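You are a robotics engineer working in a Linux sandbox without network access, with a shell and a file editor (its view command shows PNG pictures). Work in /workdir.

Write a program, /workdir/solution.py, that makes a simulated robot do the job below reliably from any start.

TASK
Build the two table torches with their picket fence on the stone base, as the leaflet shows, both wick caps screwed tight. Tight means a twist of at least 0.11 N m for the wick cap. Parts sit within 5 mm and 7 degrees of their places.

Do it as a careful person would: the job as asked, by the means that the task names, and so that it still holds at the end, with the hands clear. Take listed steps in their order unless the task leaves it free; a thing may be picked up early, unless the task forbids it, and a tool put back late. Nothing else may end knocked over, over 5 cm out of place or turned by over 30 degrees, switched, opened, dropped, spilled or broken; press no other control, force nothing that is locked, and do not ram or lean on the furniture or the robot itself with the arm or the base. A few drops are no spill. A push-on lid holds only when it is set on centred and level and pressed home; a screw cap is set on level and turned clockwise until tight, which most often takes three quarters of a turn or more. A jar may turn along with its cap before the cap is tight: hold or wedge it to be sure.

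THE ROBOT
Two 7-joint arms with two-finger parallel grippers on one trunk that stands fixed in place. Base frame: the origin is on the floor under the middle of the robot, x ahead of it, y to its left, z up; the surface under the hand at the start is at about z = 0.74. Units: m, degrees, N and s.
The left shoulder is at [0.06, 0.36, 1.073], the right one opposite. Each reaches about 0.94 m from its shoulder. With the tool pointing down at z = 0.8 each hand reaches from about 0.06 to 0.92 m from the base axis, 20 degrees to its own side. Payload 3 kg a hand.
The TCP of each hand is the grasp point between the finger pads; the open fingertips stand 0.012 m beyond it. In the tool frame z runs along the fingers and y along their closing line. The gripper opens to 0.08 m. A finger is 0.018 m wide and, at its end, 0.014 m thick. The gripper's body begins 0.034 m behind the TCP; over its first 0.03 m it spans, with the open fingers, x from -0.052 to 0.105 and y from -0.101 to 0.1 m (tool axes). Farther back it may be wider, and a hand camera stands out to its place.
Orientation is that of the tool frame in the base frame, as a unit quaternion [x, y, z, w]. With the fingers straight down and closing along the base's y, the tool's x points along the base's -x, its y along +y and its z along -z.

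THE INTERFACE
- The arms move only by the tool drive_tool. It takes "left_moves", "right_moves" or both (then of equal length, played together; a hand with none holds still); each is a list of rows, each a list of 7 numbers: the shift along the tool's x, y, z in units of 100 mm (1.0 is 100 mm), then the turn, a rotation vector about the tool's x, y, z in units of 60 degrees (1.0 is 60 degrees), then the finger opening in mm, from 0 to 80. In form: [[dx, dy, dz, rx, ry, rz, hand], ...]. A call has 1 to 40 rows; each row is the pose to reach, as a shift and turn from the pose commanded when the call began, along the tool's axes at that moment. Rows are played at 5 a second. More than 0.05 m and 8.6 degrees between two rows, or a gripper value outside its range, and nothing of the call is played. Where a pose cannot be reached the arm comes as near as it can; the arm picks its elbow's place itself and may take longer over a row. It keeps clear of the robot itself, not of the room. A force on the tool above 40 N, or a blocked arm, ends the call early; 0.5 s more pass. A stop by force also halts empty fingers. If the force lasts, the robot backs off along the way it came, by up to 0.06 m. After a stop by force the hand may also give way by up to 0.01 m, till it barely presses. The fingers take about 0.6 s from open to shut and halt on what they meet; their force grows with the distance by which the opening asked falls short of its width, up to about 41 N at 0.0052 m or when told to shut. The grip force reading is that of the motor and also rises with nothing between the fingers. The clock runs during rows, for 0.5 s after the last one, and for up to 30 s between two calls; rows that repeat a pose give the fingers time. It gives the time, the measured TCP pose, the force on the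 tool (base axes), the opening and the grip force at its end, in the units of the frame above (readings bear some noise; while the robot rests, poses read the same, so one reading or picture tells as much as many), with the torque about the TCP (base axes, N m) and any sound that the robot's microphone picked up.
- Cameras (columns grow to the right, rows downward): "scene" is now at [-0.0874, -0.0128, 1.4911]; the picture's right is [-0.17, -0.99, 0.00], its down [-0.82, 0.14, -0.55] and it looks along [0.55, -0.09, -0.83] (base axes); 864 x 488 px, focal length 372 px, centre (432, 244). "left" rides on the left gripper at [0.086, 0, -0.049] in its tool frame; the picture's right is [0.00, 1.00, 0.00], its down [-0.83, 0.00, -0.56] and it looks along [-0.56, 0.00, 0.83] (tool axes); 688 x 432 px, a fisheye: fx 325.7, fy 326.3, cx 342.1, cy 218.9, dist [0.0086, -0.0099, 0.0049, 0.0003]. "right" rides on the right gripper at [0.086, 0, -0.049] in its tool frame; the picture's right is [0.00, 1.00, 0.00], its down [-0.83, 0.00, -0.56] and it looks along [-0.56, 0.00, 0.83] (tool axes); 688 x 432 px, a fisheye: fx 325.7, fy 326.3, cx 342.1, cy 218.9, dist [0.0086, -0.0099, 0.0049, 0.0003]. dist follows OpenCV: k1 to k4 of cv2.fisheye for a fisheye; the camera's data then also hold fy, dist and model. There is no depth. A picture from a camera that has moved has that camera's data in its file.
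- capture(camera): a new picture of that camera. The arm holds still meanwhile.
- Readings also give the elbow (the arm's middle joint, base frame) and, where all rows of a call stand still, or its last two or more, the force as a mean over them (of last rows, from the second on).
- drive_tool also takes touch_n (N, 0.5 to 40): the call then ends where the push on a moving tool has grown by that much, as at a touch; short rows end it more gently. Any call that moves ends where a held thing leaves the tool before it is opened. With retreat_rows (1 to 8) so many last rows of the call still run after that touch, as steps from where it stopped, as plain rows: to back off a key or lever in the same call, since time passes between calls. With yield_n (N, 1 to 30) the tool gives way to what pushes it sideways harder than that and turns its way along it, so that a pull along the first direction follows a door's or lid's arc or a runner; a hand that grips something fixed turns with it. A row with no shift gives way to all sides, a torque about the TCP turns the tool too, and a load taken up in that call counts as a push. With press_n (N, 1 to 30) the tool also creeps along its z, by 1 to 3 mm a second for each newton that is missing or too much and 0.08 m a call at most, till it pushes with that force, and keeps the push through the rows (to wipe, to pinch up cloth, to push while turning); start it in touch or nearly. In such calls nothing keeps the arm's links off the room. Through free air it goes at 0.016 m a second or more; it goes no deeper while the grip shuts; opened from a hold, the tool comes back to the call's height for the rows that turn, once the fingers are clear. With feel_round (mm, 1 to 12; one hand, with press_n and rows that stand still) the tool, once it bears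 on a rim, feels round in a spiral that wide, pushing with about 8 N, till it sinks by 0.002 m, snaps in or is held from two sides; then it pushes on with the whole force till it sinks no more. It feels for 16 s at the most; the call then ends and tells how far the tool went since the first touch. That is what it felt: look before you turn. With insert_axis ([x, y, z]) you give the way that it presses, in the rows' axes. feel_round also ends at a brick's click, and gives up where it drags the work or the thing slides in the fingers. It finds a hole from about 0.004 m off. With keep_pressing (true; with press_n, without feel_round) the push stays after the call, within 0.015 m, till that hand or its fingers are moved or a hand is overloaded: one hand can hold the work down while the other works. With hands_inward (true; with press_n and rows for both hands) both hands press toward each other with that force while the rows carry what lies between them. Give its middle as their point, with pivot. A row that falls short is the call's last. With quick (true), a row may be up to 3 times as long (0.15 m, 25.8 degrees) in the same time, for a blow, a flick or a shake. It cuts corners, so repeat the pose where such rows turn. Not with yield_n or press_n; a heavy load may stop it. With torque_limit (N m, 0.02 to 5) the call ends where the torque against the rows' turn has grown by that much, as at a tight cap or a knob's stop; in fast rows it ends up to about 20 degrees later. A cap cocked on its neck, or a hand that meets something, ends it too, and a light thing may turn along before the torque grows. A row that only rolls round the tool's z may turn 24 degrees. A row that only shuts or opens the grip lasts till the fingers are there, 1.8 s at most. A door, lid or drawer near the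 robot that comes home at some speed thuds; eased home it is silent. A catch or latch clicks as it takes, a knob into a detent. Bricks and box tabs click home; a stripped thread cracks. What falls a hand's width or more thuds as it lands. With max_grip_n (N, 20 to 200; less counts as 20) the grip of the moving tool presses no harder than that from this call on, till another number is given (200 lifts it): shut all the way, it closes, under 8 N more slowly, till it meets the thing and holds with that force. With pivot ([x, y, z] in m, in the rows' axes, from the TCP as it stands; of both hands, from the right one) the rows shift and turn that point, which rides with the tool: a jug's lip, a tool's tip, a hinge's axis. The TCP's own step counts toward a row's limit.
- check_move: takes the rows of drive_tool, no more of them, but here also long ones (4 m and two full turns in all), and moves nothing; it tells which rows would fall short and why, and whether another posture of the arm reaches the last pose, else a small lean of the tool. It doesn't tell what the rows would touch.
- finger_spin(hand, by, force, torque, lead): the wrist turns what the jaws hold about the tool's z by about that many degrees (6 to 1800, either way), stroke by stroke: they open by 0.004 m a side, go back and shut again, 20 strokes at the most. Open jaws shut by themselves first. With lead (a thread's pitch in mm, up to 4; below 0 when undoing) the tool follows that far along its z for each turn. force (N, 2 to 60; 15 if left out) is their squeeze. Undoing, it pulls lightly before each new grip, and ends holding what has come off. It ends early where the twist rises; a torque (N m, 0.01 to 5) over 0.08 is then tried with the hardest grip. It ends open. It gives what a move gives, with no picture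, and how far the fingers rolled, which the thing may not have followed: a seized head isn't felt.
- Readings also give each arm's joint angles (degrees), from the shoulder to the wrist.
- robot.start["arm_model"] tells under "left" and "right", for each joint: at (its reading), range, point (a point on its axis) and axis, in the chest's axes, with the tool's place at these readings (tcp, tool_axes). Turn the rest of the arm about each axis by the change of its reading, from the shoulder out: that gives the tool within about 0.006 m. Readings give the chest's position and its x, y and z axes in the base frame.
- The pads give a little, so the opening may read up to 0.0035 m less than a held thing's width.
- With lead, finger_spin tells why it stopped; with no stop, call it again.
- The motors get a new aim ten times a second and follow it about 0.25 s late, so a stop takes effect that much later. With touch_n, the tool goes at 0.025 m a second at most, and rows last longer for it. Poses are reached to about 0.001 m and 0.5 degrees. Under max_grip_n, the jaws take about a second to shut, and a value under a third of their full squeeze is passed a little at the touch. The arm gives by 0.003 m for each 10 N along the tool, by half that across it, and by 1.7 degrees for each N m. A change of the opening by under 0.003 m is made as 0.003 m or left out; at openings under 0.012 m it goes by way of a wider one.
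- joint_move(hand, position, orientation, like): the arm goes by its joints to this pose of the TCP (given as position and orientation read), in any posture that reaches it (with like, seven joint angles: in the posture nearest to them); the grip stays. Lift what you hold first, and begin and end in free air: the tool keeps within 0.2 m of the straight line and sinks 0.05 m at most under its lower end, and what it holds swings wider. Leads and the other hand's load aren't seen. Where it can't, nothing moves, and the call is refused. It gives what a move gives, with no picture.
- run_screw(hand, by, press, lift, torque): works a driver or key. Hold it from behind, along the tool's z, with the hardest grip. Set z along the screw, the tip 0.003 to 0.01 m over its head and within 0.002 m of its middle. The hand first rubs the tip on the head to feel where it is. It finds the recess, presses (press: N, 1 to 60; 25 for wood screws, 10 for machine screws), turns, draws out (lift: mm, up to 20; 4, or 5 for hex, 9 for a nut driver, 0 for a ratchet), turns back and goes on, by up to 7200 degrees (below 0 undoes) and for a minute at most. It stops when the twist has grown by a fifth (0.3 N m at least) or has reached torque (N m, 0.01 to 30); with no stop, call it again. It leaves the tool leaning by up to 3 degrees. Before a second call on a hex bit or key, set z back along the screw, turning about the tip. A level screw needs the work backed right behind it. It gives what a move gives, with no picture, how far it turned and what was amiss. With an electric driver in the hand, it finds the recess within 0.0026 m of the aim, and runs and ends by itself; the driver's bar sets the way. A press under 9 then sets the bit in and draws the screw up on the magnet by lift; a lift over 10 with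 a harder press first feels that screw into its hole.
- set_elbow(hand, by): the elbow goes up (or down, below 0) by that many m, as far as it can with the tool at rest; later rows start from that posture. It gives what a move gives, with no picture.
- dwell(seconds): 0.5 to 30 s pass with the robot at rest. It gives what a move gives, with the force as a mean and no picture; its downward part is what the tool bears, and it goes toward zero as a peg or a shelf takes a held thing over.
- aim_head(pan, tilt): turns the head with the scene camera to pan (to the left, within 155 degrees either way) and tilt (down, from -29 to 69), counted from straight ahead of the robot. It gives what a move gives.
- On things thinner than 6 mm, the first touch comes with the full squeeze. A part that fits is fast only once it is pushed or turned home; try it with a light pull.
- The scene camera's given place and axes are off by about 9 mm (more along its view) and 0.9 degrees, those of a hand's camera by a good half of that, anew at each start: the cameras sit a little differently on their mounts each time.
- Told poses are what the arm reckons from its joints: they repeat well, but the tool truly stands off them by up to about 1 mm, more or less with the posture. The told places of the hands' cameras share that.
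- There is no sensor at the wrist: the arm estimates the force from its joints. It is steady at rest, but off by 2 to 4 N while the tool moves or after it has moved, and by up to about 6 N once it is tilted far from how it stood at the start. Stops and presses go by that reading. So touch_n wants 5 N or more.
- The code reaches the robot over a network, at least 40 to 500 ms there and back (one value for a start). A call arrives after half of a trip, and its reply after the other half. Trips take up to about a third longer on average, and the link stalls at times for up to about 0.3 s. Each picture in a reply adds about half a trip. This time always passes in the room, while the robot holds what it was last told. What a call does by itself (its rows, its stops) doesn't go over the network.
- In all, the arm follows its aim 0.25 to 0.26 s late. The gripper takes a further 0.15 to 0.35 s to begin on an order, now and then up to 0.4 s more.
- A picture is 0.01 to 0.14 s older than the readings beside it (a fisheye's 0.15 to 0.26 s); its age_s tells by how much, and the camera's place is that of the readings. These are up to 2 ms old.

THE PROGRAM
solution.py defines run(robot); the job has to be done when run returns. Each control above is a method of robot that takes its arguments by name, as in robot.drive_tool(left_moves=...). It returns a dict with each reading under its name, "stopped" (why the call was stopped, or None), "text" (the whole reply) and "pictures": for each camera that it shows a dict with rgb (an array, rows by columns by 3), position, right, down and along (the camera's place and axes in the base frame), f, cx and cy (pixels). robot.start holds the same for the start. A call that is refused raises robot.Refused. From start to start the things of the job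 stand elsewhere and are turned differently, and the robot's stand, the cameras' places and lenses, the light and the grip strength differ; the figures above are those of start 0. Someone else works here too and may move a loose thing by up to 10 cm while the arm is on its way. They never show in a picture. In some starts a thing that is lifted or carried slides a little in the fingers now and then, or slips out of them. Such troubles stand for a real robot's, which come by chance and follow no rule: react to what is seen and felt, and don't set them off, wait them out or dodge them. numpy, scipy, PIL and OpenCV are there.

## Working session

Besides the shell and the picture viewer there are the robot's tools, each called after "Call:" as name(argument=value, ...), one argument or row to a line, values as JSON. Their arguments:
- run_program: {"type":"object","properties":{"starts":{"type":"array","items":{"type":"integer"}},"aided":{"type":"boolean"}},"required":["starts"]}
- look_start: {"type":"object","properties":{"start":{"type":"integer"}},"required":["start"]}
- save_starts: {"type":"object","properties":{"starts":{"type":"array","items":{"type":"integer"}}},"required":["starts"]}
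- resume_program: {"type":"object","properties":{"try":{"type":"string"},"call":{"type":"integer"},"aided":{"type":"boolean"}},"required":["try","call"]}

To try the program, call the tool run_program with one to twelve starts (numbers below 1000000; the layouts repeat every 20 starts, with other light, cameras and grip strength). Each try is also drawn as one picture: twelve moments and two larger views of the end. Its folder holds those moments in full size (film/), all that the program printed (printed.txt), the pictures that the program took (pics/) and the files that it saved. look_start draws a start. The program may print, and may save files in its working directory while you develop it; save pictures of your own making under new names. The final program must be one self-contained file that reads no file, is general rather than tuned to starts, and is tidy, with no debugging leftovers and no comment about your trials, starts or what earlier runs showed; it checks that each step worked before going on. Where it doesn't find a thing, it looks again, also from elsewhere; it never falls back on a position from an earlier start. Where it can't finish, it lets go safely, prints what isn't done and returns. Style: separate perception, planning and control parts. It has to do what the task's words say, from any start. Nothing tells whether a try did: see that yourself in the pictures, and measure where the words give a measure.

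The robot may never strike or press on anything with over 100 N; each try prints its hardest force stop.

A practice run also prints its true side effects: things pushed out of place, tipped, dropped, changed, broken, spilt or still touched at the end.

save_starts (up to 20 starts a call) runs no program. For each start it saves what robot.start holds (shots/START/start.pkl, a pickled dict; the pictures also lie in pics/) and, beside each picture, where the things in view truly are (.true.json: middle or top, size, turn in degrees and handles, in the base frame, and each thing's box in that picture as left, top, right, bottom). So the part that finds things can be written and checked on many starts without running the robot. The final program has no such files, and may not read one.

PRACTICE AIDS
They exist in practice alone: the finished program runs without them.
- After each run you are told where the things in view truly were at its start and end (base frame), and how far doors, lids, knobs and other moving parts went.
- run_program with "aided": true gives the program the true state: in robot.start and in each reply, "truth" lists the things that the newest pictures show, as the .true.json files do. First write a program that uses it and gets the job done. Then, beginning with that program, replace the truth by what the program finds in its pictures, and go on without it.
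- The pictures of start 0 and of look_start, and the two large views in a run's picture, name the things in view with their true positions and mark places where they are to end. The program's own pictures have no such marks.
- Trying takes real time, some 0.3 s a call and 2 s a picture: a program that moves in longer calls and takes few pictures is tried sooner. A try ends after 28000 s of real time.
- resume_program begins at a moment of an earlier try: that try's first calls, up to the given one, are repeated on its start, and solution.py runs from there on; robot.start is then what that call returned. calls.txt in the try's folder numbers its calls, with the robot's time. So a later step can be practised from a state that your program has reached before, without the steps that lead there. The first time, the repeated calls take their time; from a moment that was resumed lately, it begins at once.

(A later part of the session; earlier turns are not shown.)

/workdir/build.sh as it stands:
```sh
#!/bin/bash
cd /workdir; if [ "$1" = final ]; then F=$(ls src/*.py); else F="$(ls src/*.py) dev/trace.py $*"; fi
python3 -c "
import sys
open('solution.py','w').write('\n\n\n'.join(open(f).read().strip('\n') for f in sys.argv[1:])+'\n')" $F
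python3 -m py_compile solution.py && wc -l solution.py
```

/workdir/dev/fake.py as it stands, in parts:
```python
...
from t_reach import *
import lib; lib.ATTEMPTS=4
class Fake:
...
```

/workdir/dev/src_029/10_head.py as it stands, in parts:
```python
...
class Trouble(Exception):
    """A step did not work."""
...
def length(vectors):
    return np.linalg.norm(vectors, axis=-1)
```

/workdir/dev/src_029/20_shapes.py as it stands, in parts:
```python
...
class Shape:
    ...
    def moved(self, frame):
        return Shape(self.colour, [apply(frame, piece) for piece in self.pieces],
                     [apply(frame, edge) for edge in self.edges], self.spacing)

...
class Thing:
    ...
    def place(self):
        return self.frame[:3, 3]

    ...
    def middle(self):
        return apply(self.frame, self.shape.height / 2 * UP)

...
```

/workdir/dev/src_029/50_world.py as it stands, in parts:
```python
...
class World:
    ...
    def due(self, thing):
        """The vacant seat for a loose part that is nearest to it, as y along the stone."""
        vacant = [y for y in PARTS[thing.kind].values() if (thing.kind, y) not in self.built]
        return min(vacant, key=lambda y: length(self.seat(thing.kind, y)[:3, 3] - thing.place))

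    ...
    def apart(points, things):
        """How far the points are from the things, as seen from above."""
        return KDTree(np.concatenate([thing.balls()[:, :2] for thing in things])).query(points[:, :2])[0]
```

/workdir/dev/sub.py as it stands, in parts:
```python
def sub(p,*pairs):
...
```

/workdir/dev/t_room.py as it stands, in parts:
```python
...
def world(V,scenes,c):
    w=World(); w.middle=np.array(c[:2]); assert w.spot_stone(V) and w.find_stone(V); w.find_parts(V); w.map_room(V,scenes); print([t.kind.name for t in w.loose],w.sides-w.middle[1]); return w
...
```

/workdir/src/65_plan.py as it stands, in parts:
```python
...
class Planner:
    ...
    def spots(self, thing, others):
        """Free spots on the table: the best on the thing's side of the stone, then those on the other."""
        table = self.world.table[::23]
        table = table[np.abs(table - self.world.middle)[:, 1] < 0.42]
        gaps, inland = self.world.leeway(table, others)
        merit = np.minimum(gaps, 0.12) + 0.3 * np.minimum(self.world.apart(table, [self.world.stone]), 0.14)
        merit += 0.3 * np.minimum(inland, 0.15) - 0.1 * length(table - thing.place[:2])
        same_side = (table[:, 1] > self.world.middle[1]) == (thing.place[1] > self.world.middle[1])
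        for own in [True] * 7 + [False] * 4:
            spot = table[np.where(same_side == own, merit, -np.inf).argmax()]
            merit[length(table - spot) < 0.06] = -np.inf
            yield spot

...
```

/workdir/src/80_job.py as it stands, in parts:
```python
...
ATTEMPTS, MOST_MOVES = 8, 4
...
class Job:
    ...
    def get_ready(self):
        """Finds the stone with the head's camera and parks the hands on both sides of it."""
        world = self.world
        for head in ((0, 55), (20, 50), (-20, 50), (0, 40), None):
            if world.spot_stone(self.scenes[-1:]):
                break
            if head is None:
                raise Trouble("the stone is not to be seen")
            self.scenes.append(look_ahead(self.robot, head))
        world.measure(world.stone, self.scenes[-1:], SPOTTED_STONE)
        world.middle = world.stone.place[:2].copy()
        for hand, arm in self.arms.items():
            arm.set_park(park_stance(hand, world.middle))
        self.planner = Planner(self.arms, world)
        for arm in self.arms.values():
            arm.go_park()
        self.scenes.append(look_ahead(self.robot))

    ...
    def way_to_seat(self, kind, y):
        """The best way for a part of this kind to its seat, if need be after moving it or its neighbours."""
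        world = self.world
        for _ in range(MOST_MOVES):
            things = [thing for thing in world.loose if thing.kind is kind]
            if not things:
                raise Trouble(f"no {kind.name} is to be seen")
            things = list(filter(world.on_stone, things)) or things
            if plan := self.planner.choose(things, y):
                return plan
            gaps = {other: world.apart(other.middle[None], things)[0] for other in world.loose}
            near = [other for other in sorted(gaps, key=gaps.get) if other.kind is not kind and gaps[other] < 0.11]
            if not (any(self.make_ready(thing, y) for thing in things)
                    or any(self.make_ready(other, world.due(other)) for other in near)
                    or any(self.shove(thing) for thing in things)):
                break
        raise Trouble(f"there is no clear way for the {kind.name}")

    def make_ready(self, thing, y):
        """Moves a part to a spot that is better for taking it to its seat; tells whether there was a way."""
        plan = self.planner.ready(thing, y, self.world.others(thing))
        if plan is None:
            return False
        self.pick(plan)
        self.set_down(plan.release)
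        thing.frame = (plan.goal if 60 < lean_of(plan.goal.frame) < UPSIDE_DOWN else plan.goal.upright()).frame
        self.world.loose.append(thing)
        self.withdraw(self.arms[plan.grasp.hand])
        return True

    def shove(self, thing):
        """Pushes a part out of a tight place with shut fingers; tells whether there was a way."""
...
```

```bash
cd /workdir/dev; python3 - <<'EOF'
from sub import sub
sub('src/65_plan.py',
("""        table = table[np.abs(table - self.world.middle)[:, 1] < 0.42]
""","""        elsewhere = thing.fallen | (length(table - thing.place[:2]) > 0.05)
        table = table[elsewhere & (np.abs(table - self.world.middle)[:, 1] < 0.42)]
"""))
EOF
(python3 -u fake.py 0 029_start704 028_start609 > fa.txt 2>&1 & TELE=.15 python3 -u fake.py .1 028_start603 > fb.txt 2>&1; wait); cat fa.txt fb.txt | cut -c1-140; cd ..; ./build.sh final
```

```text
layout 029_start704
   ready canister [17.  7.] l0 -> [-10.  28.] l0 cost 3.6
   dear fence [-13. -13.] cost 5.9
  -> DONE 227 calls 47s
layout 028_start609
   ready cap [12.  2.] l0 -> [-12.  22.] l0 cost 3.7
   swing home
   swing home
   swing home
  -> DONE 226 calls 59s
layout 028_start603
   DROP cane l90 [ 1. 39.  1.]
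Trying to fit the right cane: the held thing left the tool.
   ready basket [-11.  32.] l0 -> [-10.  39.] l0 cost 1.1
   ready basket [-10.  39.] l0 -> [-8. 34.] l0 cost 1.0
   ready basket [-8. 33.] l0 -> [16.  2.] l0 cost 1.0
   TELE basket [-14.  35.]
Trying to fit the right cane: the basket is no longer where it was.
   SHOVE cane False [ 1. 39.] [0. 0.] 1s
Trying to fit the right cane: there is no clear way for the cane.
   SHOVE cane False [ 1. 39.] [0. 0.] 1s
Trying to fit the right cane: there is no clear way for the cane.
  -> ['fit the right cane'] 104 calls 134s
2045 solution.py
```

```bash
cd /workdir/dev; python3 - <<'EOF'
from sub import sub
sub('src/80_job.py',
("""        world = self.world
        for _ in range(MOST_MOVES):
            things = [thing""","""        world, moved = self.world, set()
        for _ in range(MOST_MOVES):
            things = [thing"""),
(("            gaps = {other: world.apart(other.middle[None], things)[0]","    def make_ready("),
'''            if not (any(self.make_ready(thing, y) for thing in things) or self.move_neighbour(things, 0.11, moved)
                    or any(self.shove(thing) for thing in things) or self.move_neighbour(things, 0.2, moved)):
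                break
        raise Trouble(f"there is no clear way for the {kind.name}")

    def move_neighbour(self, things, within, moved):
        """Moves the nearest other part that is not yet among the moved ones; tells whether there was one."""
        world = self.world
        gaps = {other: world.apart(other.middle[None], things)[0] for other in world.loose
                if other.kind is not things[0].kind and other not in moved}
        for other in sorted(gaps, key=gaps.get):
            if gaps[other] < within and self.make_ready(other, world.due(other)):
                moved.add(other)
                return True
        return False

'''))
EOF
cat sub.py; sed -n '/def way_to_seat/,/def shove/p' ../src/80_job.py
```

```text
def sub(p,*pairs):
    p='/workdir/'+p; s=open(p).read()
    for a,b in pairs:
        if isinstance(a,tuple):
            i=s.index(a[0]); j=s.index(a[1],i) if a[1] else len(s); s=s[:i]+b+s[j:]
        else:
            assert s.count(a)==1,(p,a,s.count(a))
            s=s.replace(a,b)
    open(p,'w').write(s)
    def way_to_seat(self, kind, y):
        """The best way for a part of this kind to its seat, if need be after moving it or its neighbours."""
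        world, moved = self.world, set()
        for _ in range(MOST_MOVES):
            things = [thing for thing in world.loose if thing.kind is kind]
            if not things:
                raise Trouble(f"no {kind.name} is to be seen")
            things = list(filter(world.on_stone, things)) or things
            if plan := self.planner.choose(things, y):
                return plan
            if not (any(self.make_ready(thing, y) for thing in things) or self.move_neighbour(things, 0.11, moved)
                    or any(self.shove(thing) for thing in things) or self.move_neighbour(things, 0.2, moved)):
                break
        raise Trouble(f"there is no clear way for the {kind.name}")

    def move_neighbour(self, things, within, moved):
        """Moves the nearest other part that is not yet among the moved ones; tells whether there was one."""
        world = self.world
        gaps = {other: world.apart(other.middle[None], things)[0] for other in world.loose
                if other.kind is not things[0].kind and other not in moved}
        for other in sorted(gaps, key=gaps.get):
            if gaps[other] < within and self.make_ready(other, world.due(other)):
                moved.add(other)
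                return True
        return False

    def make_ready(self, thing, y):
        """Moves a part to a spot that is better for taking it to its seat; tells whether there was a way."""
        plan = self.planner.ready(thing, y, self.world.others(thing))
        if plan is None:
            return False
        self.pick(plan)
        self.set_down(plan.release)
        thing.frame = (plan.goal if 60 < lean_of(plan.goal.frame) < UPSIDE_DOWN else plan.goal.upright()).frame
        self.world.loose.append(thing)
        self.withdraw(self.arms[plan.grasp.hand])
        return True

    def shove(self, thing):
```

```bash
cd /workdir/dev; sed -i 's/lib.ATTEMPTS=4/lib.ATTEMPTS=6/' fake.py; (TELE=.15 timeout 560 python3 -u fake.py .1 028_start603 028_start601 028_start607 028_start609 028_start613 028_start614 > fa.txt 2>&1 & TELE=.15 timeout 560 python3 -u fake.py .1 029_start700 029_start702 029_start704 029_start705 029_start706 029_start708 029_start710 029_start711 > fb.txt 2>&1; wait); cat fa.txt fb.txt | grep -v "^Trying.*\(left the tool\|no longer\)" | cut -c1-140
```

```text
layout 028_start603
   DROP cane l90 [ 1. 39.  1.]
   ready basket [-11.  32.] l0 -> [-10.  39.] l0 cost 1.1
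   SHOVE cane False [ 1. 39.] [0. 0.] 1s
   ready basket [-10.  20.] l0 -> [-5. 18.] l0 cost 0.4
   SHOVE cane False [ 1. 39.] [0. 0.] 1s
Trying to fit the right cane: there is no clear way for the cane.
   ready basket [-10.  39.] l0 -> [-8. 34.] l0 cost 1.0
   TELE basket [-16.  40.]
   ready cane [ 1. 39.] l90 -> [-2. 39.] l90 cost 8.7
   ready cane [-2. 38.] l90 -> [16.  2.] l180 cost 3.7
   HIT left 0 [-7. 39.  5.] pitch -0 ['pick', 'pick', 'reach', 'feel', 'drive']
   DROP cane l90 [ -0. -10.   5.]
   ready cane [ -0. -10.] l90 -> [ 11. -24.] l180 cost 2.9
   DROP cap l0 [ -1. -35.   2.]
   TELE cap [  3. -40.]
   TELE cap [  0. -31.]
   TELE cap [-11. -27.]
  -> DONE 417 calls 183s
layout 028_start601
   DROP cap l123 [  2. -26.   1.]
   TELE cap [  5. -20.]
  -> DONE 252 calls 42s
layout 028_start607
   TELE basket [-5. 42.]
   TELE canister [ -5. -22.]
   HIT left 0 [-10.   1.   3.] pitch 12 ['pick', 'pick', 'reach', 'feel', 'drive']
  -> DONE 246 calls 44s
layout 028_start609
   ready cap [12.  2.] l0 -> [-12.  22.] l0 cost 3.7
   DROP cap l90 [ 9. -1.  2.]
   ready cap [ 9. -1.] l90 -> [  8. -33.] l90 cost 2.6
  -> DONE 248 calls 94s
layout 028_start613
   DROP cap l123 [-10. -12.   1.]
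  -> DONE 237 calls 31s
layout 028_start614
   TELE fence [-13.  -4.]
   DROP basket l179 [-7. 16.  4.]
   ready basket [-7. 16.] l179 -> [-10.  26.] l179 cost 1.0
   HIT left -1 [-11.  26.   5.] pitch 0 ['pick', 'pick', 'reach', 'feel', 'drive']
   DROP basket l0 [-8. 23.  4.]
  -> DONE 284 calls 45s
layout 029_start700
   TELE basket [10. 17.]
   TELE canister [  2. -23.]
  -> DONE 246 calls 72s
layout 029_start702
  -> DONE 212 calls 21s
layout 029_start704
   ready canister [17.  7.] l0 -> [-10.  28.] l0 cost 3.6
   dear fence [-13. -13.] cost 5.9
   DROP fence l0 [ -9. -14.   4.]
   dear fence [ -9. -14.] cost 5.7
  -> DONE 247 calls 52s
layout 029_start705
   swing home
   swing home
   swing home
   DROP canister l90 [  5. -19.   2.]
   ready canister [  5. -19.] l90 -> [  2. -41.] l90 cost 3.4
   IK FAIL right [ -5. -35.  18.] [-12. -21.  18. 166.  11.  35. -69.]
   ready canister [  2. -41.] l90 -> [  7. -38.] l5 cost 1.5
   TELE canister [  7. -38.]
   ready canister [  7. -38.] l90 -> [  6. -39.] l5 cost 2.3
   TELE canister [  0. -45.]
   ready canister [  0. -45.] l90 -> [  6. -38.] l5 cost 2.3
   swing home
   swing home
   swing home
   TELE canister [ 10. -34.]
   TELE cap [ -5. -36.]
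  -> DONE 329 calls 80s
layout 029_start706
   DROP fence l0 [4. 2. 8.]
   TELE cap [-14. -35.]
  -> DONE 250 calls 22s
layout 029_start708
   TELE basket [-8. 29.]
   IK FAIL right [-17. -30.  13.] [-40. -27.  67. 166.  47.  35.  88.]
   IK FAIL right [-17. -30.  13.] [-40. -27.  67. 166.  47.  35.  88.]
   IK FAIL right [-17. -30.  12.] [-40. -27.  67. 166.  47.  35.  88.]
   IK FAIL right [-17. -30.  12.] [-40. -27.  67. 166.  47.  35.  88.]
   IK FAIL right [-17. -30.  12.] [-40. -27.  67. 166.  47.  35.  88.]
   IK FAIL right [-17. -30.  11.] [-40. -27.  67. 166.  47.  35.  88.]
   IK FAIL right [-17. -30.  11.] [-40. -27.  67. 166.  47.  35.  88.]
   IK FAIL right [-17. -30.  10.] [-40. -27.  67. 166.  47.  35.  88.]
   IK FAIL right [-17. -30.  10.] [-40. -27.  67. 166.  47.  35.  88.]
   IK FAIL right [-17. -30.   9.] [-40. -27.  67. 166.  47.  35.  88.]
   IK FAIL right [-17. -30.   9.] [-40. -27.  67. 166.  47.  35.  88.]
   IK FAIL right [-17. -30.   8.] [-40. -27.  67. 166.  47.  35.  88.]
   IK FAIL right [-17. -30.   8.] [-40. -27.  67. 166.  47.  35.  88.]
   IK FAIL right [-17. -30.   7.] [-40. -27.  67. 166.  47.  35.  88.]
   IK FAIL right [-17. -30.   7.] [-40. -27.  67. 166.  47.  35.  88.]
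   IK FAIL right [-17. -30.   6.] [-40. -27.  67. 166.  47.  35.  88.]
   IK FAIL right [-17. -30.   6.] [-40. -27.  67. 166.  47.  35.  88.]
   IK FAIL right [-17. -30.   5.] [-40. -27.  67. 166.  47.  35.  88.]
   IK FAIL right [-17. -30.   5.] [-40. -27.  67. 166.  47.  35.  88.]
   IK FAIL right [-17. -30.   5.] [-40. -27.  67. 166.  47.  35.  88.]
Trying to fit the left canister: the right arm fell short.
   DROP canister l0 [ -3. -11.   7.]
   ready canister [ -3. -11.] l0 -> [  6. -29.] l0 cost 4.6
  -> DONE 280 calls 41s
layout 029_start710
   TELE fence [-12.  -3.]
  -> DONE 227 calls 32s
layout 029_start711
   TELE fence [-16.   5.]
   TELE cap [ 10. -14.]
  -> DONE 247 calls 32s
```

```bash
cd /workdir; ./build.sh final; cp -r src dev/src_030; cp solution.py dev/final_030.py; awk 'length>120' solution.py
```

```text
2053 solution.py
```

Call:
run_program(
  starts=[801,803,804,806,807,809,812,813,814,815,818,819],
  aided=false,
)

```text
start 801: the program ran to its end; ended at 869 s after 332 calls; force stops 0; side effects: none; picture: runs/030_start801/film.png
truly, at the start (base frame, m): small picket fence middle [0.301, 0.04, 0.779], turned 94.0 degrees; bamboo cane middle [0.432, 0.292, 0.816], turned -107.0 degrees; torch basket middle [0.42, 0.431, 0.784], turned 154.0 degrees; torch canister middle [0.423, -0.15, 0.773], turned -3.0 degrees; bamboo cane middle [0.413, 0.231, 0.816], turned -107.0 degrees; torch basket middle [0.314, 0.288, 0.784], turned -145.0 degrees; torch canister middle [0.308, -0.182, 0.773], turned 178.0 degrees; wick cap middle [0.514, -0.219, 0.756], turned -24.0 degrees; wick cap middle [0.345, -0.12, 0.756], turned 125.0 degrees; leaflet middle [0.748, -0.193, 0.873], turned -103.0 degrees; cane holder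 middle [0.423, 0.262, 0.755], turned -107.0 degrees; pink rugby ball middle [0.6, 0.41, 0.796], turned -87.0 degrees; torch base stone middle [0.45, 0.03, 0.758], turned -90.0 degrees
truly, at the end (base frame, m): small picket fence middle [0.448, 0.031, 0.815], turned -90.0 degrees; bamboo cane middle [0.45, 0.1, 0.818], turned -151.0 degrees; torch basket middle [0.45, 0.1, 0.91], turned 154.0 degrees; torch canister middle [0.45, 0.1, 0.944], turned -63.0 degrees; bamboo cane middle [0.45, -0.04, 0.818], turned -105.0 degrees; torch basket middle [0.45, -0.04, 0.91], turned -152.0 degrees; torch canister middle [0.45, -0.04, 0.944], turned 173.0 degrees; wick cap middle [0.45, -0.04, 0.983], turned -25.0 degrees; wick cap middle [0.45, 0.1, 0.983], turned 62.0 degrees; pink rugby ball middle [0.6, 0.41, 0.796], turned -87.0 degrees; cane holder middle [0.423, 0.262, 0.755], turned -107.0 degrees; leaflet middle [0.748, -0.193, 0.873], turned -103.0 degrees
Trying to fit the right basket: stopped in row 5 (left hand): the held thing left the tool; the commanded pose is now the measured one.
Both torches are built and their caps are tight.

start 803: the program ran to its end; ended at 1771 s after 675 calls; force stops 0; side effects: none; picture: runs/030_start803/film.png
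truly, at the start (base frame, m): small picket fence middle [0.38, 0.001, 0.779], turned 84.0 degrees; bamboo cane middle [0.507, 0.246, 0.816], turned -71.0 degrees; torch basket middle [0.396, 0.181, 0.784], turned -142.0 degrees; torch canister middle [0.484, -0.308, 0.773], turned 120.0 degrees; bamboo cane middle [0.527, 0.185, 0.816], turned -71.0 degrees; torch basket middle [0.394, 0.297, 0.784], turned -5.0 degrees; torch canister middle [0.389, -0.215, 0.773], turned -81.0 degrees; wick cap middle [0.474, -0.402, 0.756], turned -50.0 degrees; wick cap middle [0.316, -0.344, 0.756], turned -144.0 degrees; pink rugby ball middle [0.65, 0.36, 0.796], turned -87.0 degrees; leaflet middle [0.833, -0.289, 0.873], turned -78.0 degrees; cane holder middle [0.517, 0.216, 0.755], turned -71.0 degrees; torch base stone middle [0.5, -0.02, 0.758], turned -90.0 degrees
truly, at the end (base frame, m): small picket fence middle [0.498, -0.02, 0.815], turned -90.0 degrees; bamboo cane middle [0.5, -0.09, 0.818], turned -101.0 degrees; torch basket middle [0.501, -0.09, 0.91], turned -141.0 degrees; torch canister middle [0.501, -0.09, 0.944], turned 119.0 degrees; bamboo cane middle [0.5, 0.05, 0.818], turned -73.0 degrees; torch basket middle [0.5, 0.05, 0.91], turned -124.0 degrees; torch canister middle [0.499, 0.049, 0.944], turned -96.0 degrees; wick cap middle [0.499, 0.049, 0.983], turned -92.0 degrees; wick cap middle [0.316, -0.344, 0.756], turned -144.0 degrees; pink rugby ball middle [0.65, 0.36, 0.796], turned -88.0 degrees; cane holder middle [0.517, 0.215, 0.755], turned -71.0 degrees; leaflet middle [0.833, -0.289, 0.873], turned -78.0 degrees
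Trying to fit the left cane: stopped in row 7 (left hand): the held thing left the tool; the commanded pose is now the measured one.
Trying to fit the right cane: stopped in row 5 (right hand): the held thing left the tool; the commanded pose is now the measured one.
Trying to fit the right cap: no cap is to be seen.
Trying to fit the right cap: no cap is to be seen.
Trying to fit the right cap: no cap is to be seen.
Trying to fit the right cap: no cap is to be seen.
Trying to fit the right cap: no cap is to be seen.
Trying to fit the right cap: no cap is to be seen.
Trying to fit the right cap: no cap is to be seen.
Trying to fit the right cap: no cap is to be seen.
Not done: fit the right cap, tighten the right cap.

start 804: the program ran to its end; ended at 1187 s after 418 calls; force stops 0; side effects: none; picture: runs/030_start804/film.png
truly, at the start (base frame, m): small picket fence middle [0.471, -0.098, 0.779], turned 100.0 degrees; bamboo cane middle [0.593, 0.265, 0.816], turned -89.0 degrees; torch basket middle [0.496, 0.202, 0.784], turned -146.0 degrees; torch canister middle [0.768, 0.098, 0.773], turned 66.0 degrees; bamboo cane middle [0.595, 0.201, 0.816], turned -89.0 degrees; torch basket middle [0.552, 0.392, 0.784], turned -140.0 degrees; torch canister middle [0.674, -0.215, 0.773], turned -16.0 degrees; wick cap middle [0.486, -0.314, 0.756], turned -171.0 degrees; wick cap middle [0.465, -0.248, 0.756], turned -85.0 degrees; cane holder middle [0.594, 0.233, 0.755], turned -89.0 degrees; pink rugby ball middle [0.75, 0.41, 0.796], turned -87.0 degrees; torch base stone middle [0.6, 0.03, 0.758], turned -90.0 degrees; leaflet middle [0.935, -0.205, 0.873], turned -84.0 degrees
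truly, at the end (base frame, m): small picket fence middle [0.598, 0.029, 0.815], turned -90.0 degrees; bamboo cane middle [0.6, -0.04, 0.818], turned -84.0 degrees; torch basket middle [0.6, 0.099, 0.91], turned -138.0 degrees; torch canister middle [0.6, 0.099, 0.944], turned 137.0 degrees; bamboo cane middle [0.6, 0.1, 0.818], turned -13.0 degrees; torch basket middle [0.601, -0.04, 0.91], turned -139.0 degrees; torch canister middle [0.6, -0.041, 0.944], turned -17.0 degrees; wick cap middle [0.6, 0.099, 0.983], turned 113.0 degrees; wick cap middle [0.6, -0.041, 0.983], turned -80.0 degrees; pink rugby ball middle [0.75, 0.41, 0.796], turned -87.0 degrees; cane holder middle [0.594, 0.232, 0.755], turned -89.0 degrees
Trying to fit the picket fence: the fence is no longer where it was.
Trying to fit the left basket: stopped in row 6 (left hand): the held thing left the tool; the commanded pose is now the measured one.
Trying to fit the right cap: stopped in row 4 (right hand): the held thing left the tool; the commanded pose is now the measured one.
Both torches are built and their caps are tight.

start 806: the program ran to its end; ended at 751 s after 298 calls; force stops 0; side effects: none; picture: runs/030_start806/film.png
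truly, at the start (base frame, m): small picket fence middle [0.48, -0.018, 0.779], turned -84.0 degrees; bamboo cane middle [0.603, 0.275, 0.816], turned -82.0 degrees; torch basket middle [0.468, 0.227, 0.784], turned 69.0 degrees; torch canister middle [0.549, -0.22, 0.773], turned 161.0 degrees; bamboo cane middle [0.611, 0.212, 0.816], turned -82.0 degrees; torch basket middle [0.552, 0.419, 0.784], turned -70.0 degrees; torch canister middle [0.444, -0.253, 0.773], turned -42.0 degrees; wick cap middle [0.628, -0.235, 0.756], turned 158.0 degrees; wick cap middle [0.512, -0.308, 0.756], turned 49.0 degrees; cane holder middle [0.607, 0.244, 0.755], turned -82.0 degrees; pink rugby ball middle [0.75, 0.41, 0.796], turned -87.0 degrees; torch base stone middle [0.6, 0.03, 0.758], turned -90.0 degrees; leaflet middle [0.838, -0.267, 0.873], turned -79.0 degrees
truly, at the end (base frame, m): small picket fence middle [0.598, 0.03, 0.815], turned -90.0 degrees; bamboo cane middle [0.6, -0.04, 0.818], turned -79.0 degrees; torch basket middle [0.6, 0.1, 0.91], turned 70.0 degrees; torch canister middle [0.599, -0.04, 0.944], turned 162.0 degrees; bamboo cane middle [0.6, 0.1, 0.818], turned -23.0 degrees; torch basket middle [0.6, -0.041, 0.91], turned -70.0 degrees; torch canister middle [0.601, 0.101, 0.944], turned -42.0 degrees; wick cap middle [0.601, 0.101, 0.983], turned 161.0 degrees; wick cap middle [0.599, -0.04, 0.983], turned 20.0 degrees; pink rugby ball middle [0.75, 0.41, 0.796], turned -87.0 degrees; cane holder middle [0.606, 0.244, 0.755], turned -82.0 degrees; leaflet middle [0.838, -0.267, 0.873], turned -79.0 degrees
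Both torches are built and their caps are tight.

start 807: the program ran to its end; ended at 1085 s after 412 calls; force stops 0; side effects: none; picture: runs/030_start807/film.png
truly, at the start (base frame, m): small picket fence middle [0.382, -0.015, 0.779], turned -96.0 degrees; bamboo cane middle [0.548, 0.245, 0.816], turned -84.0 degrees; torch basket middle [0.455, 0.257, 0.784], turned -139.0 degrees; torch canister middle [0.571, -0.242, 0.773], turned -3.0 degrees; bamboo cane middle [0.554, 0.181, 0.816], turned -84.0 degrees; torch basket middle [0.421, 0.359, 0.784], turned 91.0 degrees; torch canister middle [0.666, -0.237, 0.773], turned -78.0 degrees; wick cap middle [0.454, 0.067, 0.756], turned -47.0 degrees; wick cap middle [0.449, -0.009, 0.756], turned 69.0 degrees; cane holder middle [0.551, 0.213, 0.755], turned -84.0 degrees; pink rugby ball middle [0.7, 0.36, 0.796], turned -87.0 degrees; torch base stone middle [0.55, -0.02, 0.758], turned -90.0 degrees; leaflet middle [0.898, -0.285, 0.873], turned -91.0 degrees
truly, at the end (base frame, m): small picket fence middle [0.548, -0.02, 0.815], turned -90.0 degrees; bamboo cane middle [0.551, -0.09, 0.818], turned -82.0 degrees; torch basket middle [0.551, -0.09, 0.91], turned -138.0 degrees; torch canister middle [0.55, 0.05, 0.944], turned -54.0 degrees; bamboo cane middle [0.55, 0.05, 0.818], turned -25.0 degrees; torch basket middle [0.551, 0.05, 0.91], turned 121.0 degrees; torch canister middle [0.551, -0.089, 0.944], turned -67.0 degrees; wick cap middle [0.551, -0.089, 0.983], turned -40.0 degrees; wick cap middle [0.55, 0.05, 0.983], turned 55.0 degrees; pink rugby ball middle [0.7, 0.36, 0.796], turned -87.0 degrees; cane holder middle [0.551, 0.213, 0.755], turned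 -84.0 degrees; leaflet middle [0.898, -0.285, 0.873], turned -91.0 degrees
Trying to fit the left canister: the canister is no longer where it was.
Trying to fit the left canister: stopped in row 5 (right hand): the held thing left the tool; the commanded pose is now the measured one.
Trying to fit the left canister: stopped in row 17 (right hand): the held thing left the tool; the commanded pose is now the measured one.
Both torches are built and their caps are tight.

start 809: the program ran to its end; ended at 901 s after 312 calls; force stops 0; side effects: none; picture: runs/030_start809/film.png
truly, at the start (base frame, m): small picket fence middle [0.361, -0.092, 0.779], turned -115.0 degrees; bamboo cane middle [0.491, 0.288, 0.816], turned -52.0 degrees; torch basket middle [0.397, 0.351, 0.784], turned 173.0 degrees; torch canister middle [0.473, -0.374, 0.773], turned -8.0 degrees; bamboo cane middle [0.53, 0.237, 0.816], turned -52.0 degrees; torch basket middle [0.516, 0.394, 0.784], turned -42.0 degrees; torch canister middle [0.601, -0.158, 0.773], turned 38.0 degrees; wick cap middle [0.619, 0.053, 0.756], turned -124.0 degrees; wick cap middle [0.461, -0.264, 0.756], turned -57.0 degrees; pink rugby ball middle [0.65, 0.41, 0.796], turned -87.0 degrees; cane holder middle [0.51, 0.263, 0.755], turned -52.0 degrees; torch base stone middle [0.5, 0.03, 0.758], turned -90.0 degrees; leaflet middle [0.781, -0.202, 0.873], turned -90.0 degrees
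truly, at the end (base frame, m): small picket fence middle [0.498, 0.03, 0.815], turned -90.0 degrees; bamboo cane middle [0.5, 0.1, 0.818], turned -37.0 degrees; torch basket middle [0.5, 0.1, 0.91], turned 173.0 degrees; torch canister middle [0.5, 0.1, 0.944], turned -128.0 degrees; bamboo cane middle [0.501, -0.04, 0.818], turned -56.0 degrees; torch basket middle [0.501, -0.04, 0.91], turned -13.0 degrees; torch canister middle [0.5, -0.04, 0.944], turned 39.0 degrees; wick cap middle [0.5, -0.04, 0.983], turned -108.0 degrees; wick cap middle [0.5, 0.1, 0.983], turned -57.0 degrees; pink rugby ball middle [0.65, 0.41, 0.796], turned -87.0 degrees; cane holder middle [0.51, 0.263, 0.755], turned -52.0 degrees; leaflet middle [0.781, -0.202, 0.873], turned -90.0 degrees
Both torches are built and their caps are tight.

start 812: the program ran to its end; ended at 912 s after 329 calls; force stops 0; side effects: none; picture: runs/030_start812/film.png
truly, at the start (base frame, m): small picket fence middle [0.37, -0.051, 0.779], turned 71.0 degrees; bamboo cane middle [0.493, 0.275, 0.816], turned -94.0 degrees; torch basket middle [0.354, 0.124, 0.784], turned 68.0 degrees; torch canister middle [0.45, -0.383, 0.773], turned 162.0 degrees; bamboo cane middle [0.489, 0.211, 0.816], turned -94.0 degrees; torch basket middle [0.393, 0.225, 0.784], turned 129.0 degrees; torch canister middle [0.446, -0.202, 0.773], turned 27.0 degrees; wick cap middle [0.561, -0.157, 0.756], turned 10.0 degrees; wick cap middle [0.455, -0.282, 0.756], turned -42.0 degrees; cane holder middle [0.491, 0.243, 0.755], turned -94.0 degrees; pink rugby ball middle [0.65, 0.41, 0.796], turned -87.0 degrees; torch base stone middle [0.5, 0.03, 0.758], turned -90.0 degrees; leaflet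 middle [0.814, -0.25, 0.873], turned -107.0 degrees
truly, at the end (base frame, m): small picket fence middle [0.498, 0.029, 0.815], turned -90.0 degrees; bamboo cane middle [0.5, -0.04, 0.818], turned -95.0 degrees; torch basket middle [0.499, 0.099, 0.91], turned 38.0 degrees; torch canister middle [0.5, -0.039, 0.944], turned -126.0 degrees; bamboo cane middle [0.5, 0.099, 0.818], turned -18.0 degrees; torch basket middle [0.501, -0.04, 0.91], turned 114.0 degrees; torch canister middle [0.499, 0.099, 0.944], turned 27.0 degrees; wick cap middle [0.5, -0.039, 0.983], turned -79.0 degrees; wick cap middle [0.499, 0.099, 0.983], turned -42.0 degrees; pink rugby ball middle [0.65, 0.41, 0.796], turned -87.0 degrees; cane holder middle [0.491, 0.243, 0.755], turned -93.0 degrees; leaflet middle [0.814, -0.25, 0.873], turned -107.0 degrees
Trying to fit the right canister: the canister is no longer where it was.
Both torches are built and their caps are tight.

start 813: the program ran to its end; ended at 892 s after 326 calls; force stops 0; side effects: none; picture: runs/030_start813/film.png
truly, at the start (base frame, m): small picket fence middle [0.427, -0.068, 0.779], turned -100.0 degrees; bamboo cane middle [0.532, 0.285, 0.816], turned -113.0 degrees; torch basket middle [0.671, 0.112, 0.784], turned -31.0 degrees; torch canister middle [0.644, -0.21, 0.773], turned 82.0 degrees; bamboo cane middle [0.507, 0.226, 0.816], turned -113.0 degrees; torch basket middle [0.554, 0.387, 0.784], turned 180.0 degrees; torch canister middle [0.517, -0.261, 0.773], turned 4.0 degrees; wick cap middle [0.524, -0.145, 0.756], turned -2.0 degrees; wick cap middle [0.667, -0.139, 0.756], turned 154.0 degrees; cane holder middle [0.519, 0.256, 0.755], turned -113.0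 degrees; torch base stone middle [0.55, 0.03, 0.758], turned -90.0 degrees; pink rugby ball middle [0.7, 0.41, 0.796], turned -87.0 degrees; leaflet middle [0.835, -0.243, 0.873], turned -93.0 degrees
truly, at the end (base frame, m): small picket fence middle [0.547, 0.029, 0.815], turned -90.0 degrees; bamboo cane middle [0.55, 0.1, 0.818], turned -157.0 degrees; torch basket middle [0.55, 0.1, 0.91], turned -77.0 degrees; torch canister middle [0.551, 0.1, 0.944], turned 81.0 degrees; bamboo cane middle [0.55, -0.04, 0.818], turned -112.0 degrees; torch basket middle [0.55, -0.04, 0.91], turned -150.0 degrees; torch canister middle [0.551, -0.039, 0.944], turned 3.0 degrees; wick cap middle [0.551, -0.039, 0.983], turned -62.0 degrees; wick cap middle [0.551, 0.1, 0.983], turned 168.0 degrees; pink rugby ball middle [0.7, 0.41, 0.796], turned -87.0 degrees; cane holder middle [0.519, 0.256, 0.755], turned -113.0 degrees; leaflet middle [0.835, -0.243, 0.873], turned -93.0 degrees
Trying to fit the picket fence: the fence is no longer where it was.
Both torches are built and their caps are tight.

start 814: the program ran to its end; ended at 748 s after 301 calls; force stops 0; side effects: none; picture: runs/030_start814/film.png
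truly, at the start (base frame, m): small picket fence middle [0.482, -0.091, 0.779], turned -82.0 degrees; bamboo cane middle [0.641, 0.263, 0.816], turned -58.0 degrees; torch basket middle [0.603, 0.395, 0.784], turned 157.0 degrees; torch canister middle [0.615, -0.298, 0.773], turned -16.0 degrees; bamboo cane middle [0.675, 0.209, 0.816], turned -58.0 degrees; torch basket middle [0.503, 0.374, 0.784], turned 18.0 degrees; torch canister middle [0.606, -0.222, 0.773], turned 52.0 degrees; wick cap middle [0.506, -0.262, 0.756], turned -66.0 degrees; wick cap middle [0.448, -0.301, 0.756], turned 68.0 degrees; cane holder middle [0.658, 0.236, 0.755], turned -58.0 degrees; torch base stone middle [0.6, 0.03, 0.758], turned -90.0 degrees; pink rugby ball middle [0.75, 0.41, 0.796], turned -87.0 degrees; leaflet middle [0.904, -0.251, 0.873], turned -99.0 degrees
truly, at the end (base frame, m): small picket fence middle [0.598, 0.031, 0.815], turned -90.0 degrees; bamboo cane middle [0.6, 0.1, 0.818], turned -43.0 degrees; torch basket middle [0.601, -0.041, 0.91], turned 157.0 degrees; torch canister middle [0.6, 0.101, 0.944], turned -106.0 degrees; bamboo cane middle [0.601, -0.04, 0.818], turned -56.0 degrees; torch basket middle [0.601, 0.1, 0.91], turned 17.0 degrees; torch canister middle [0.6, -0.041, 0.944], turned 51.0 degrees; wick cap middle [0.6, 0.101, 0.983], turned -65.0 degrees; wick cap middle [0.6, -0.041, 0.983], turned 53.0 degrees; pink rugby ball middle [0.75, 0.41, 0.796], turned -87.0 degrees; cane holder middle [0.658, 0.236, 0.755], turned -58.0 degrees; leaflet middle [0.904, -0.251, 0.873], turned -99.0 degrees
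Both torches are built and their caps are tight.

start 815: the program ran to its end; ended at 819 s after 340 calls; force stops 0; side effects: none; picture: runs/030_start815/film.png
truly, at the start (base frame, m): small picket fence middle [0.421, -0.027, 0.779], turned -82.0 degrees; bamboo cane middle [0.579, 0.216, 0.816], turned -108.0 degrees; torch basket middle [0.426, 0.216, 0.784], turned 129.0 degrees; torch canister middle [0.628, -0.183, 0.773], turned -17.0 degrees; bamboo cane middle [0.559, 0.155, 0.816], turned -108.0 degrees; torch basket middle [0.544, 0.356, 0.784], turned -30.0 degrees; torch canister middle [0.458, -0.422, 0.773], turned 13.0 degrees; wick cap middle [0.39, -0.255, 0.756], turned 32.0 degrees; wick cap middle [0.631, -0.335, 0.756], turned -133.0 degrees; cane holder middle [0.569, 0.186, 0.755], turned -108.0 degrees; pink rugby ball middle [0.7, 0.36, 0.796], turned -87.0 degrees; torch base stone middle [0.55, -0.02, 0.758], turned -90.0 degrees
truly, at the end (base frame, m): small picket fence middle [0.548, -0.019, 0.815], turned -90.0 degrees; bamboo cane middle [0.55, -0.089, 0.818], turned -101.0 degrees; torch basket middle [0.551, 0.049, 0.91], turned 128.0 degrees; torch canister middle [0.551, 0.048, 0.944], turned -4.0 degrees; bamboo cane middle [0.551, 0.05, 0.818], turned -11.0 degrees; torch basket middle [0.55, -0.09, 0.91], turned -29.0 degrees; torch canister middle [0.55, -0.09, 0.944], turned -62.0 degrees; wick cap middle [0.55, -0.09, 0.983], turned -28.0 degrees; wick cap middle [0.55, 0.048, 0.983], turned -133.0 degrees; pink rugby ball middle [0.7, 0.36, 0.796], turned -87.0 degrees; cane holder middle [0.569, 0.186, 0.755], turned -108.0 degrees; leaflet middle [0.862, -0.247, 0.873], turned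 -97.0 degrees
Trying to fit the left basket: the hand met something on its way to the basket.
Both torches are built and their caps are tight.

start 818: the program ran to its end; ended at 766 s after 296 calls; force stops 0; side effects: none; picture: runs/030_start818/film.png
truly, at the start (base frame, m): small picket fence middle [0.637, -0.007, 0.779], turned -99.0 degrees; bamboo cane middle [0.76, 0.267, 0.816], turned -76.0 degrees; torch basket middle [0.624, 0.199, 0.784], turned 130.0 degrees; torch canister middle [0.73, -0.271, 0.773], turned 24.0 degrees; bamboo cane middle [0.775, 0.205, 0.816], turned -76.0 degrees; torch basket middle [0.632, 0.297, 0.784], turned 2.0 degrees; torch canister middle [0.596, -0.256, 0.773], turned -98.0 degrees; wick cap middle [0.723, -0.199, 0.756], turned 39.0 degrees; wick cap middle [0.642, -0.181, 0.756], turned 178.0 degrees; cane holder middle [0.768, 0.236, 0.755], turned -76.0 degrees; torch base stone middle [0.75, -0.02, 0.758], turned -90.0 degrees
truly, at the end (base frame, m): small picket fence middle [0.748, -0.019, 0.815], turned -90.0 degrees; bamboo cane middle [0.75, 0.05, 0.818], turned -33.0 degrees; torch basket middle [0.75, 0.049, 0.91], turned 84.0 degrees; torch canister middle [0.751, -0.091, 0.944], turned 53.0 degrees; bamboo cane middle [0.751, -0.09, 0.818], turned -78.0 degrees; torch basket middle [0.751, -0.09, 0.91], turned 17.0 degrees; torch canister middle [0.751, 0.049, 0.944], turned -98.0 degrees; wick cap middle [0.751, 0.049, 0.983], turned -32.0 degrees; wick cap middle [0.751, -0.091, 0.983], turned 177.0 degrees; cane holder middle [0.768, 0.237, 0.755], turned -76.0 degrees
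Both torches are built and their caps are tight.

start 819: the program ran to its end; ended at 799 s after 302 calls; force stops 0; side effects: none; picture: runs/030_start819/film.png
truly, at the start (base frame, m): small picket fence middle [0.449, 0.081, 0.779], turned -94.0 degrees; bamboo cane middle [0.623, 0.286, 0.816], turned -91.0 degrees; torch basket middle [0.614, 0.426, 0.784], turned 43.0 degrees; torch canister middle [0.521, -0.164, 0.773], turned 164.0 degrees; bamboo cane middle [0.622, 0.222, 0.816], turned -91.0 degrees; torch basket middle [0.505, 0.293, 0.784], turned -12.0 degrees; torch canister middle [0.695, -0.179, 0.773], turned -136.0 degrees; wick cap middle [0.548, -0.294, 0.756], turned 36.0 degrees; wick cap middle [0.568, -0.4, 0.756], turned -153.0 degrees; cane holder middle [0.622, 0.254, 0.755], turned -91.0 degrees; torch base stone middle [0.6, 0.03, 0.758], turned -90.0 degrees; pink rugby ball middle [0.749, 0.412, 0.796], turned -88.0 degrees; leaflet middle [0.913, -0.204, 0.873], turned -75.0 degrees
truly, at the end (base frame, m): small picket fence middle [0.598, 0.031, 0.815], turned -90.0 degrees; bamboo cane middle [0.6, -0.04, 0.818], turned -92.0 degrees; torch basket middle [0.6, 0.101, 0.91], turned 42.0 degrees; torch canister middle [0.6, -0.039, 0.944], turned 164.0 degrees; bamboo cane middle [0.6, 0.1, 0.818], turned -14.0 degrees; torch basket middle [0.6, -0.04, 0.91], turned -13.0 degrees; torch canister middle [0.599, 0.101, 0.944], turned -137.0 degrees; wick cap middle [0.599, 0.101, 0.983], turned -11.0 degrees; wick cap middle [0.6, -0.039, 0.983], turned -48.0 degrees; pink rugby ball middle [0.749, 0.412, 0.796], turned -88.0 degrees; cane holder middle [0.622, 0.254, 0.755], turned -91.0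 degrees
Both torches are built and their caps are tight.
```

View /workdir/runs/030_start803/film.png

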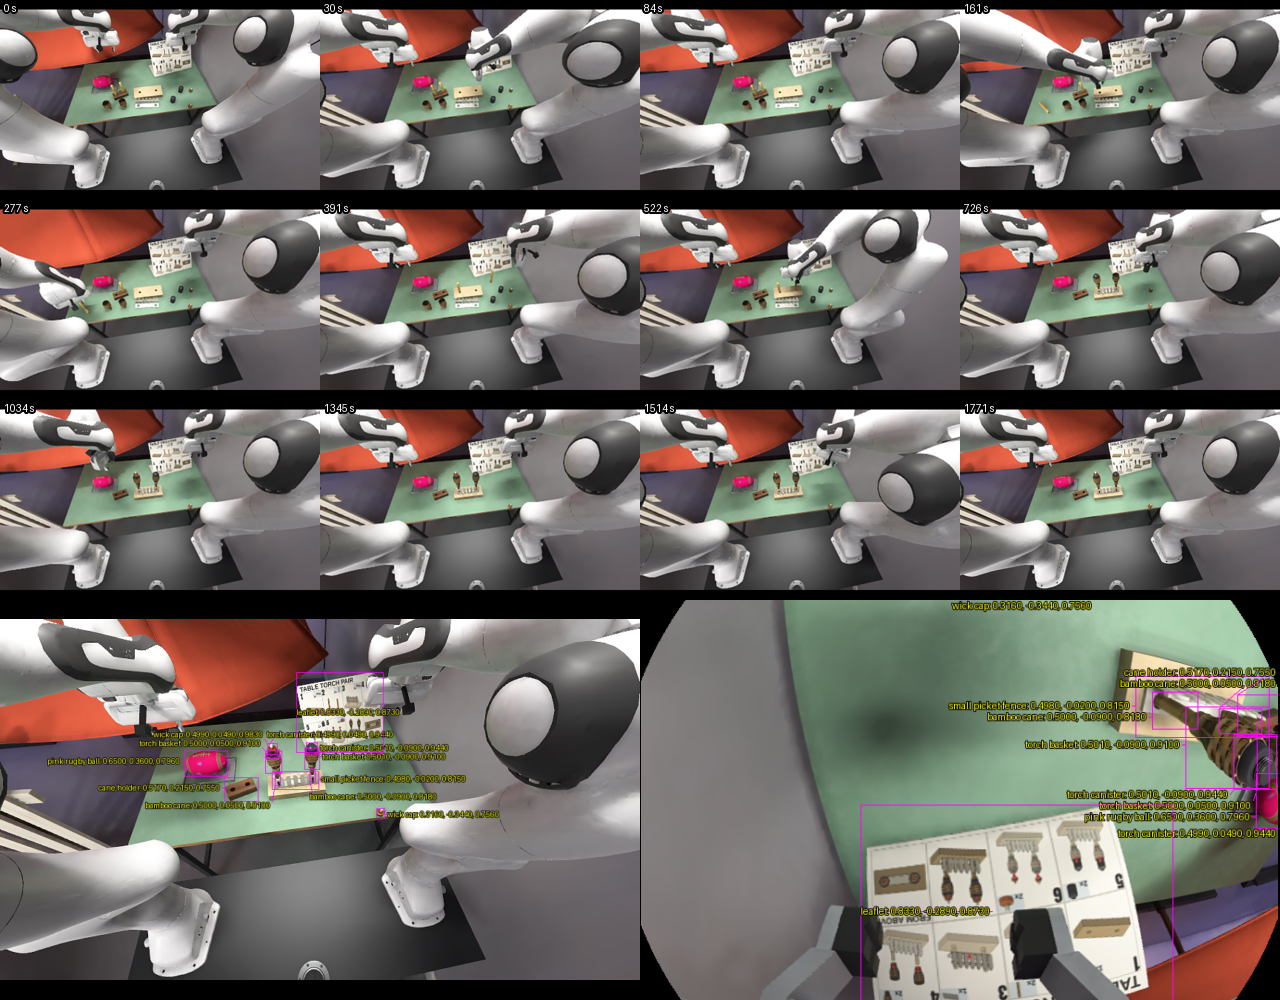

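```bash
cd /workdir; ls runs/030_start803; ls runs/030_start803/pics | grep png | tr '\n' ' '; cat dev/t_after.py; grep -c . runs/030_start803/calls.txt; head -40 runs/030_start803/calls.txt | cut -c1-150
```

```text
calls.txt
film
film.png
pics
printed.txt
solution.py
000_left.png 000_right.png 000_scene.png 006_scene.png 008_left.png 010_left.png 013_left.png 015_left.png 018_left.png 023_right.png 025_right.png 028_right.png 030_right.png 033_right.png 038_left.png 040_left.png 043_left.png 045_left.png 050_right.png 053_right.png 055_right.png 058_right.png 063_left.png 065_left.png 076_left.png 078_left.png 080_left.png 083_left.png 085_left.png 089_right.png 092_right.png 094_right.png 096_right.png 098_right.png 104_left.png 106_left.png 108_left.png 110_left.png 115_right.png 117_right.png 119_right.png 122_right.png 127_left.png 129_left.png 144_left.png 146_left.png 153_left.png 155_left.png 161_left.png 166_right.png 168_right.png 177_left.png 179_left.png 181_left.png 183_left.png 185_left.png 188_right.png 191_right.png 193_right.png 195_right.png 197_right.png 201_left.png 203_left.png 205_left.png 207_left.png 211_right.png 213_right.png 215_right.png 218_right.png 223_right.png 225_right.png 231_right.png 233_right.png 240_right.png 244_right.png 246_right.png 254_right.png 256_right.png 262_right.png 270_left.png 272_left.png 278_left.png 280_left.png 287_left.png 294_left.png 296_left.png 302_left.png 305_left.png 311_left.png 316_right.png 318_right.png 325_right.png 327_right.png 333_right.png 338_right.png 340_right.png 347_right.png 349_right.png 355_right.png 359_right.png 361_right.png 368_right.png 370_right.png 376_right.png 389_right.png 414_right.png 424_left.png 426_left.png 428_left.png 430_left.png 432_left.png 436_right.png 438_right.png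 440_right.png 442_right.png 444_right.png 447_left.png 449_left.png 452_left.png 454_left.png 458_right.png 460_right.png 462_right.png 464_right.png 469_left.png 471_left.png 473_left.png 475_left.png 477_left.png 480_right.png 482_right.png 484_right.png 486_right.png 488_right.png 491_left.png 493_left.png 495_left.png 498_left.png 502_right.png 504_right.png 506_right.png 508_right.png 512_left.png 514_left.png 516_left.png 518_left.png 521_left.png 524_right.png 526_right.png 528_right.png 530_right.png 532_right.png 535_left.png 537_left.png 539_left.png 541_left.png 545_right.png 547_right.png 550_right.png 552_right.png 556_left.png 558_left.png 560_left.png 562_left.png 564_left.png 567_right.png 569_right.png 571_right.png 573_right.png 575_right.png 579_left.png 581_left.png 583_left.png 585_left.png 589_right.png 591_right.png 593_right.png 595_right.png 600_left.png 602_left.png 604_left.png 606_left.png 608_left.png 611_right.png 613_right.png 615_right.png 617_right.png 619_right.png 622_left.png 624_left.png 626_left.png 628_left.png 633_right.png 635_right.png 637_right.png 639_right.png 643_left.png 645_left.png 647_left.png 649_left.png 651_left.png 654_right.png 656_right.png 658_right.png 660_right.png 662_right.png 666_left.png 668_left.png 670_left.png 672_left.png 676_right.png 678_right.png 680_right.png 682_right.png 686_left.png 688_left.png 690_left.png 692_left.png 694_left.png 697_right.png 699_right.png 701_right.png 703_right.png 706_right.png 709_left.png 711_left.png 713_left.png 715_left.png 719_right.png 721_right.png 723_right.png 725_right.png # t_after.py run:n ... : the survey that ended at call n, offline
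from show import *
import re
np.set_printoptions(precision=0)
def survey_at(run,n):
    M,F=mounts(run); L=open(run+'/log.txt').read().split('\n'); num=lambda l:int(l[1:].split()[0])
    cnt=max(f['views'] for f in F if f['n']==n); C=[num(l) for l in L if '  capture' in l and 'scene' not in l and num(l)<=n][-cnt:]
    w=World(); w.stone=Thing(STONE,np.array([f for f in F if f['name']=='stone' and f['n']<=n][-1]['frame'])); w.middle=w.stone.place[:2]
    todo=[(k,y) for k in PARTS for y in PARTS[k].values()]; tr=[l for l in L if 'Trying to' in l and num(l)<n]
    if tr:
        m=re.search(r'(fit|tighten) the (\w+) (\w+):',tr[-1]); k=KD[m[3]]; todo=todo[:todo.index((k,PARTS[k][m[2]]))+(m[1]!='fit')]
        for k,y in todo: w.built[k,y]=Thing(k,w.seat(k,y))
    return w,[getview(run,c,M) for c in C]
if __name__=='__main__':
  for a in sys.argv[1:]:
   r,_,ns=a.partition(':')
   for run in sorted(glob.glob('/workdir/runs/'+r)):
    if not os.path.exists(run+'/fits.json'): continue
    N=[int(x) for x in ns.split(',')] if ns else [int(l[1:].split()[0]) for l in open(run+'/log.txt') if '# find_parts' in l][:1]
    for n in N:
        w,V=survey_at(run,n); _r=World.rate; S={}; t0=time.time()
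        def spy(s,th,*a): S[th]=_r(s,th,*a); return S[th]
        World.rate=spy; w.find_parts(V); World.rate=_r
        print(run[-11:],n,len(V),'%.0fs'%(time.time()-t0),*['%s %.2f%s'%(t.kind.name[:4],S[t],' l%.0f z%.0f %s'%(lean_of(t.frame),t.lowest*1000,(t.middle-w.stone.place)[:2]*100) if t.fallen or abs(t.lowest-t.kind.stands)>.0012 else '') for t in w.loose],'MISSING'*any(map(w.missing,PARTS)),'| next',*['%s %.2f'%(k.name[:4],max([q for t,q in S.items() if t.kind is k and t not in w.loose]+[0])) for k in PARTS if sum(t.kind is k for t in S)>2],flush=True)
675
1 1.9 s drive_tool
2 3.5 s joint_move
3 5.1 s drive_tool
4 6.6 s joint_move
5 6.7 s capture
6 8.4 s drive_tool
7 8.5 s capture
8 11.3 s drive_tool
9 11.5 s capture
10 13.8 s drive_tool
11 13.9 s capture
12 16.9 s drive_tool
13 17.0 s capture
14 19.5 s drive_tool
15 19.6 s capture
16 22.1 s drive_tool
17 23.2 s joint_move
18 24.8 s drive_tool
19 24.9 s capture
20 27.8 s drive_tool
21 27.9 s capture
22 30.1 s drive_tool
23 30.3 s capture
24 33.3 s drive_tool
25 33.4 s capture
26 35.9 s drive_tool
27 36.0 s capture
28 38.5 s drive_tool
29 39.6 s joint_move
30 71.6 s drive_tool
31 71.7 s capture
32 73.7 s drive_tool
33 73.8 s capture
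34 77.7 s drive_tool
35 77.8 s capture
36 81.7 s drive_tool
37 81.8 s capture
38 83.8 s drive_tool
39 85.0 s joint_move
40 87.0 s drive_tool
```

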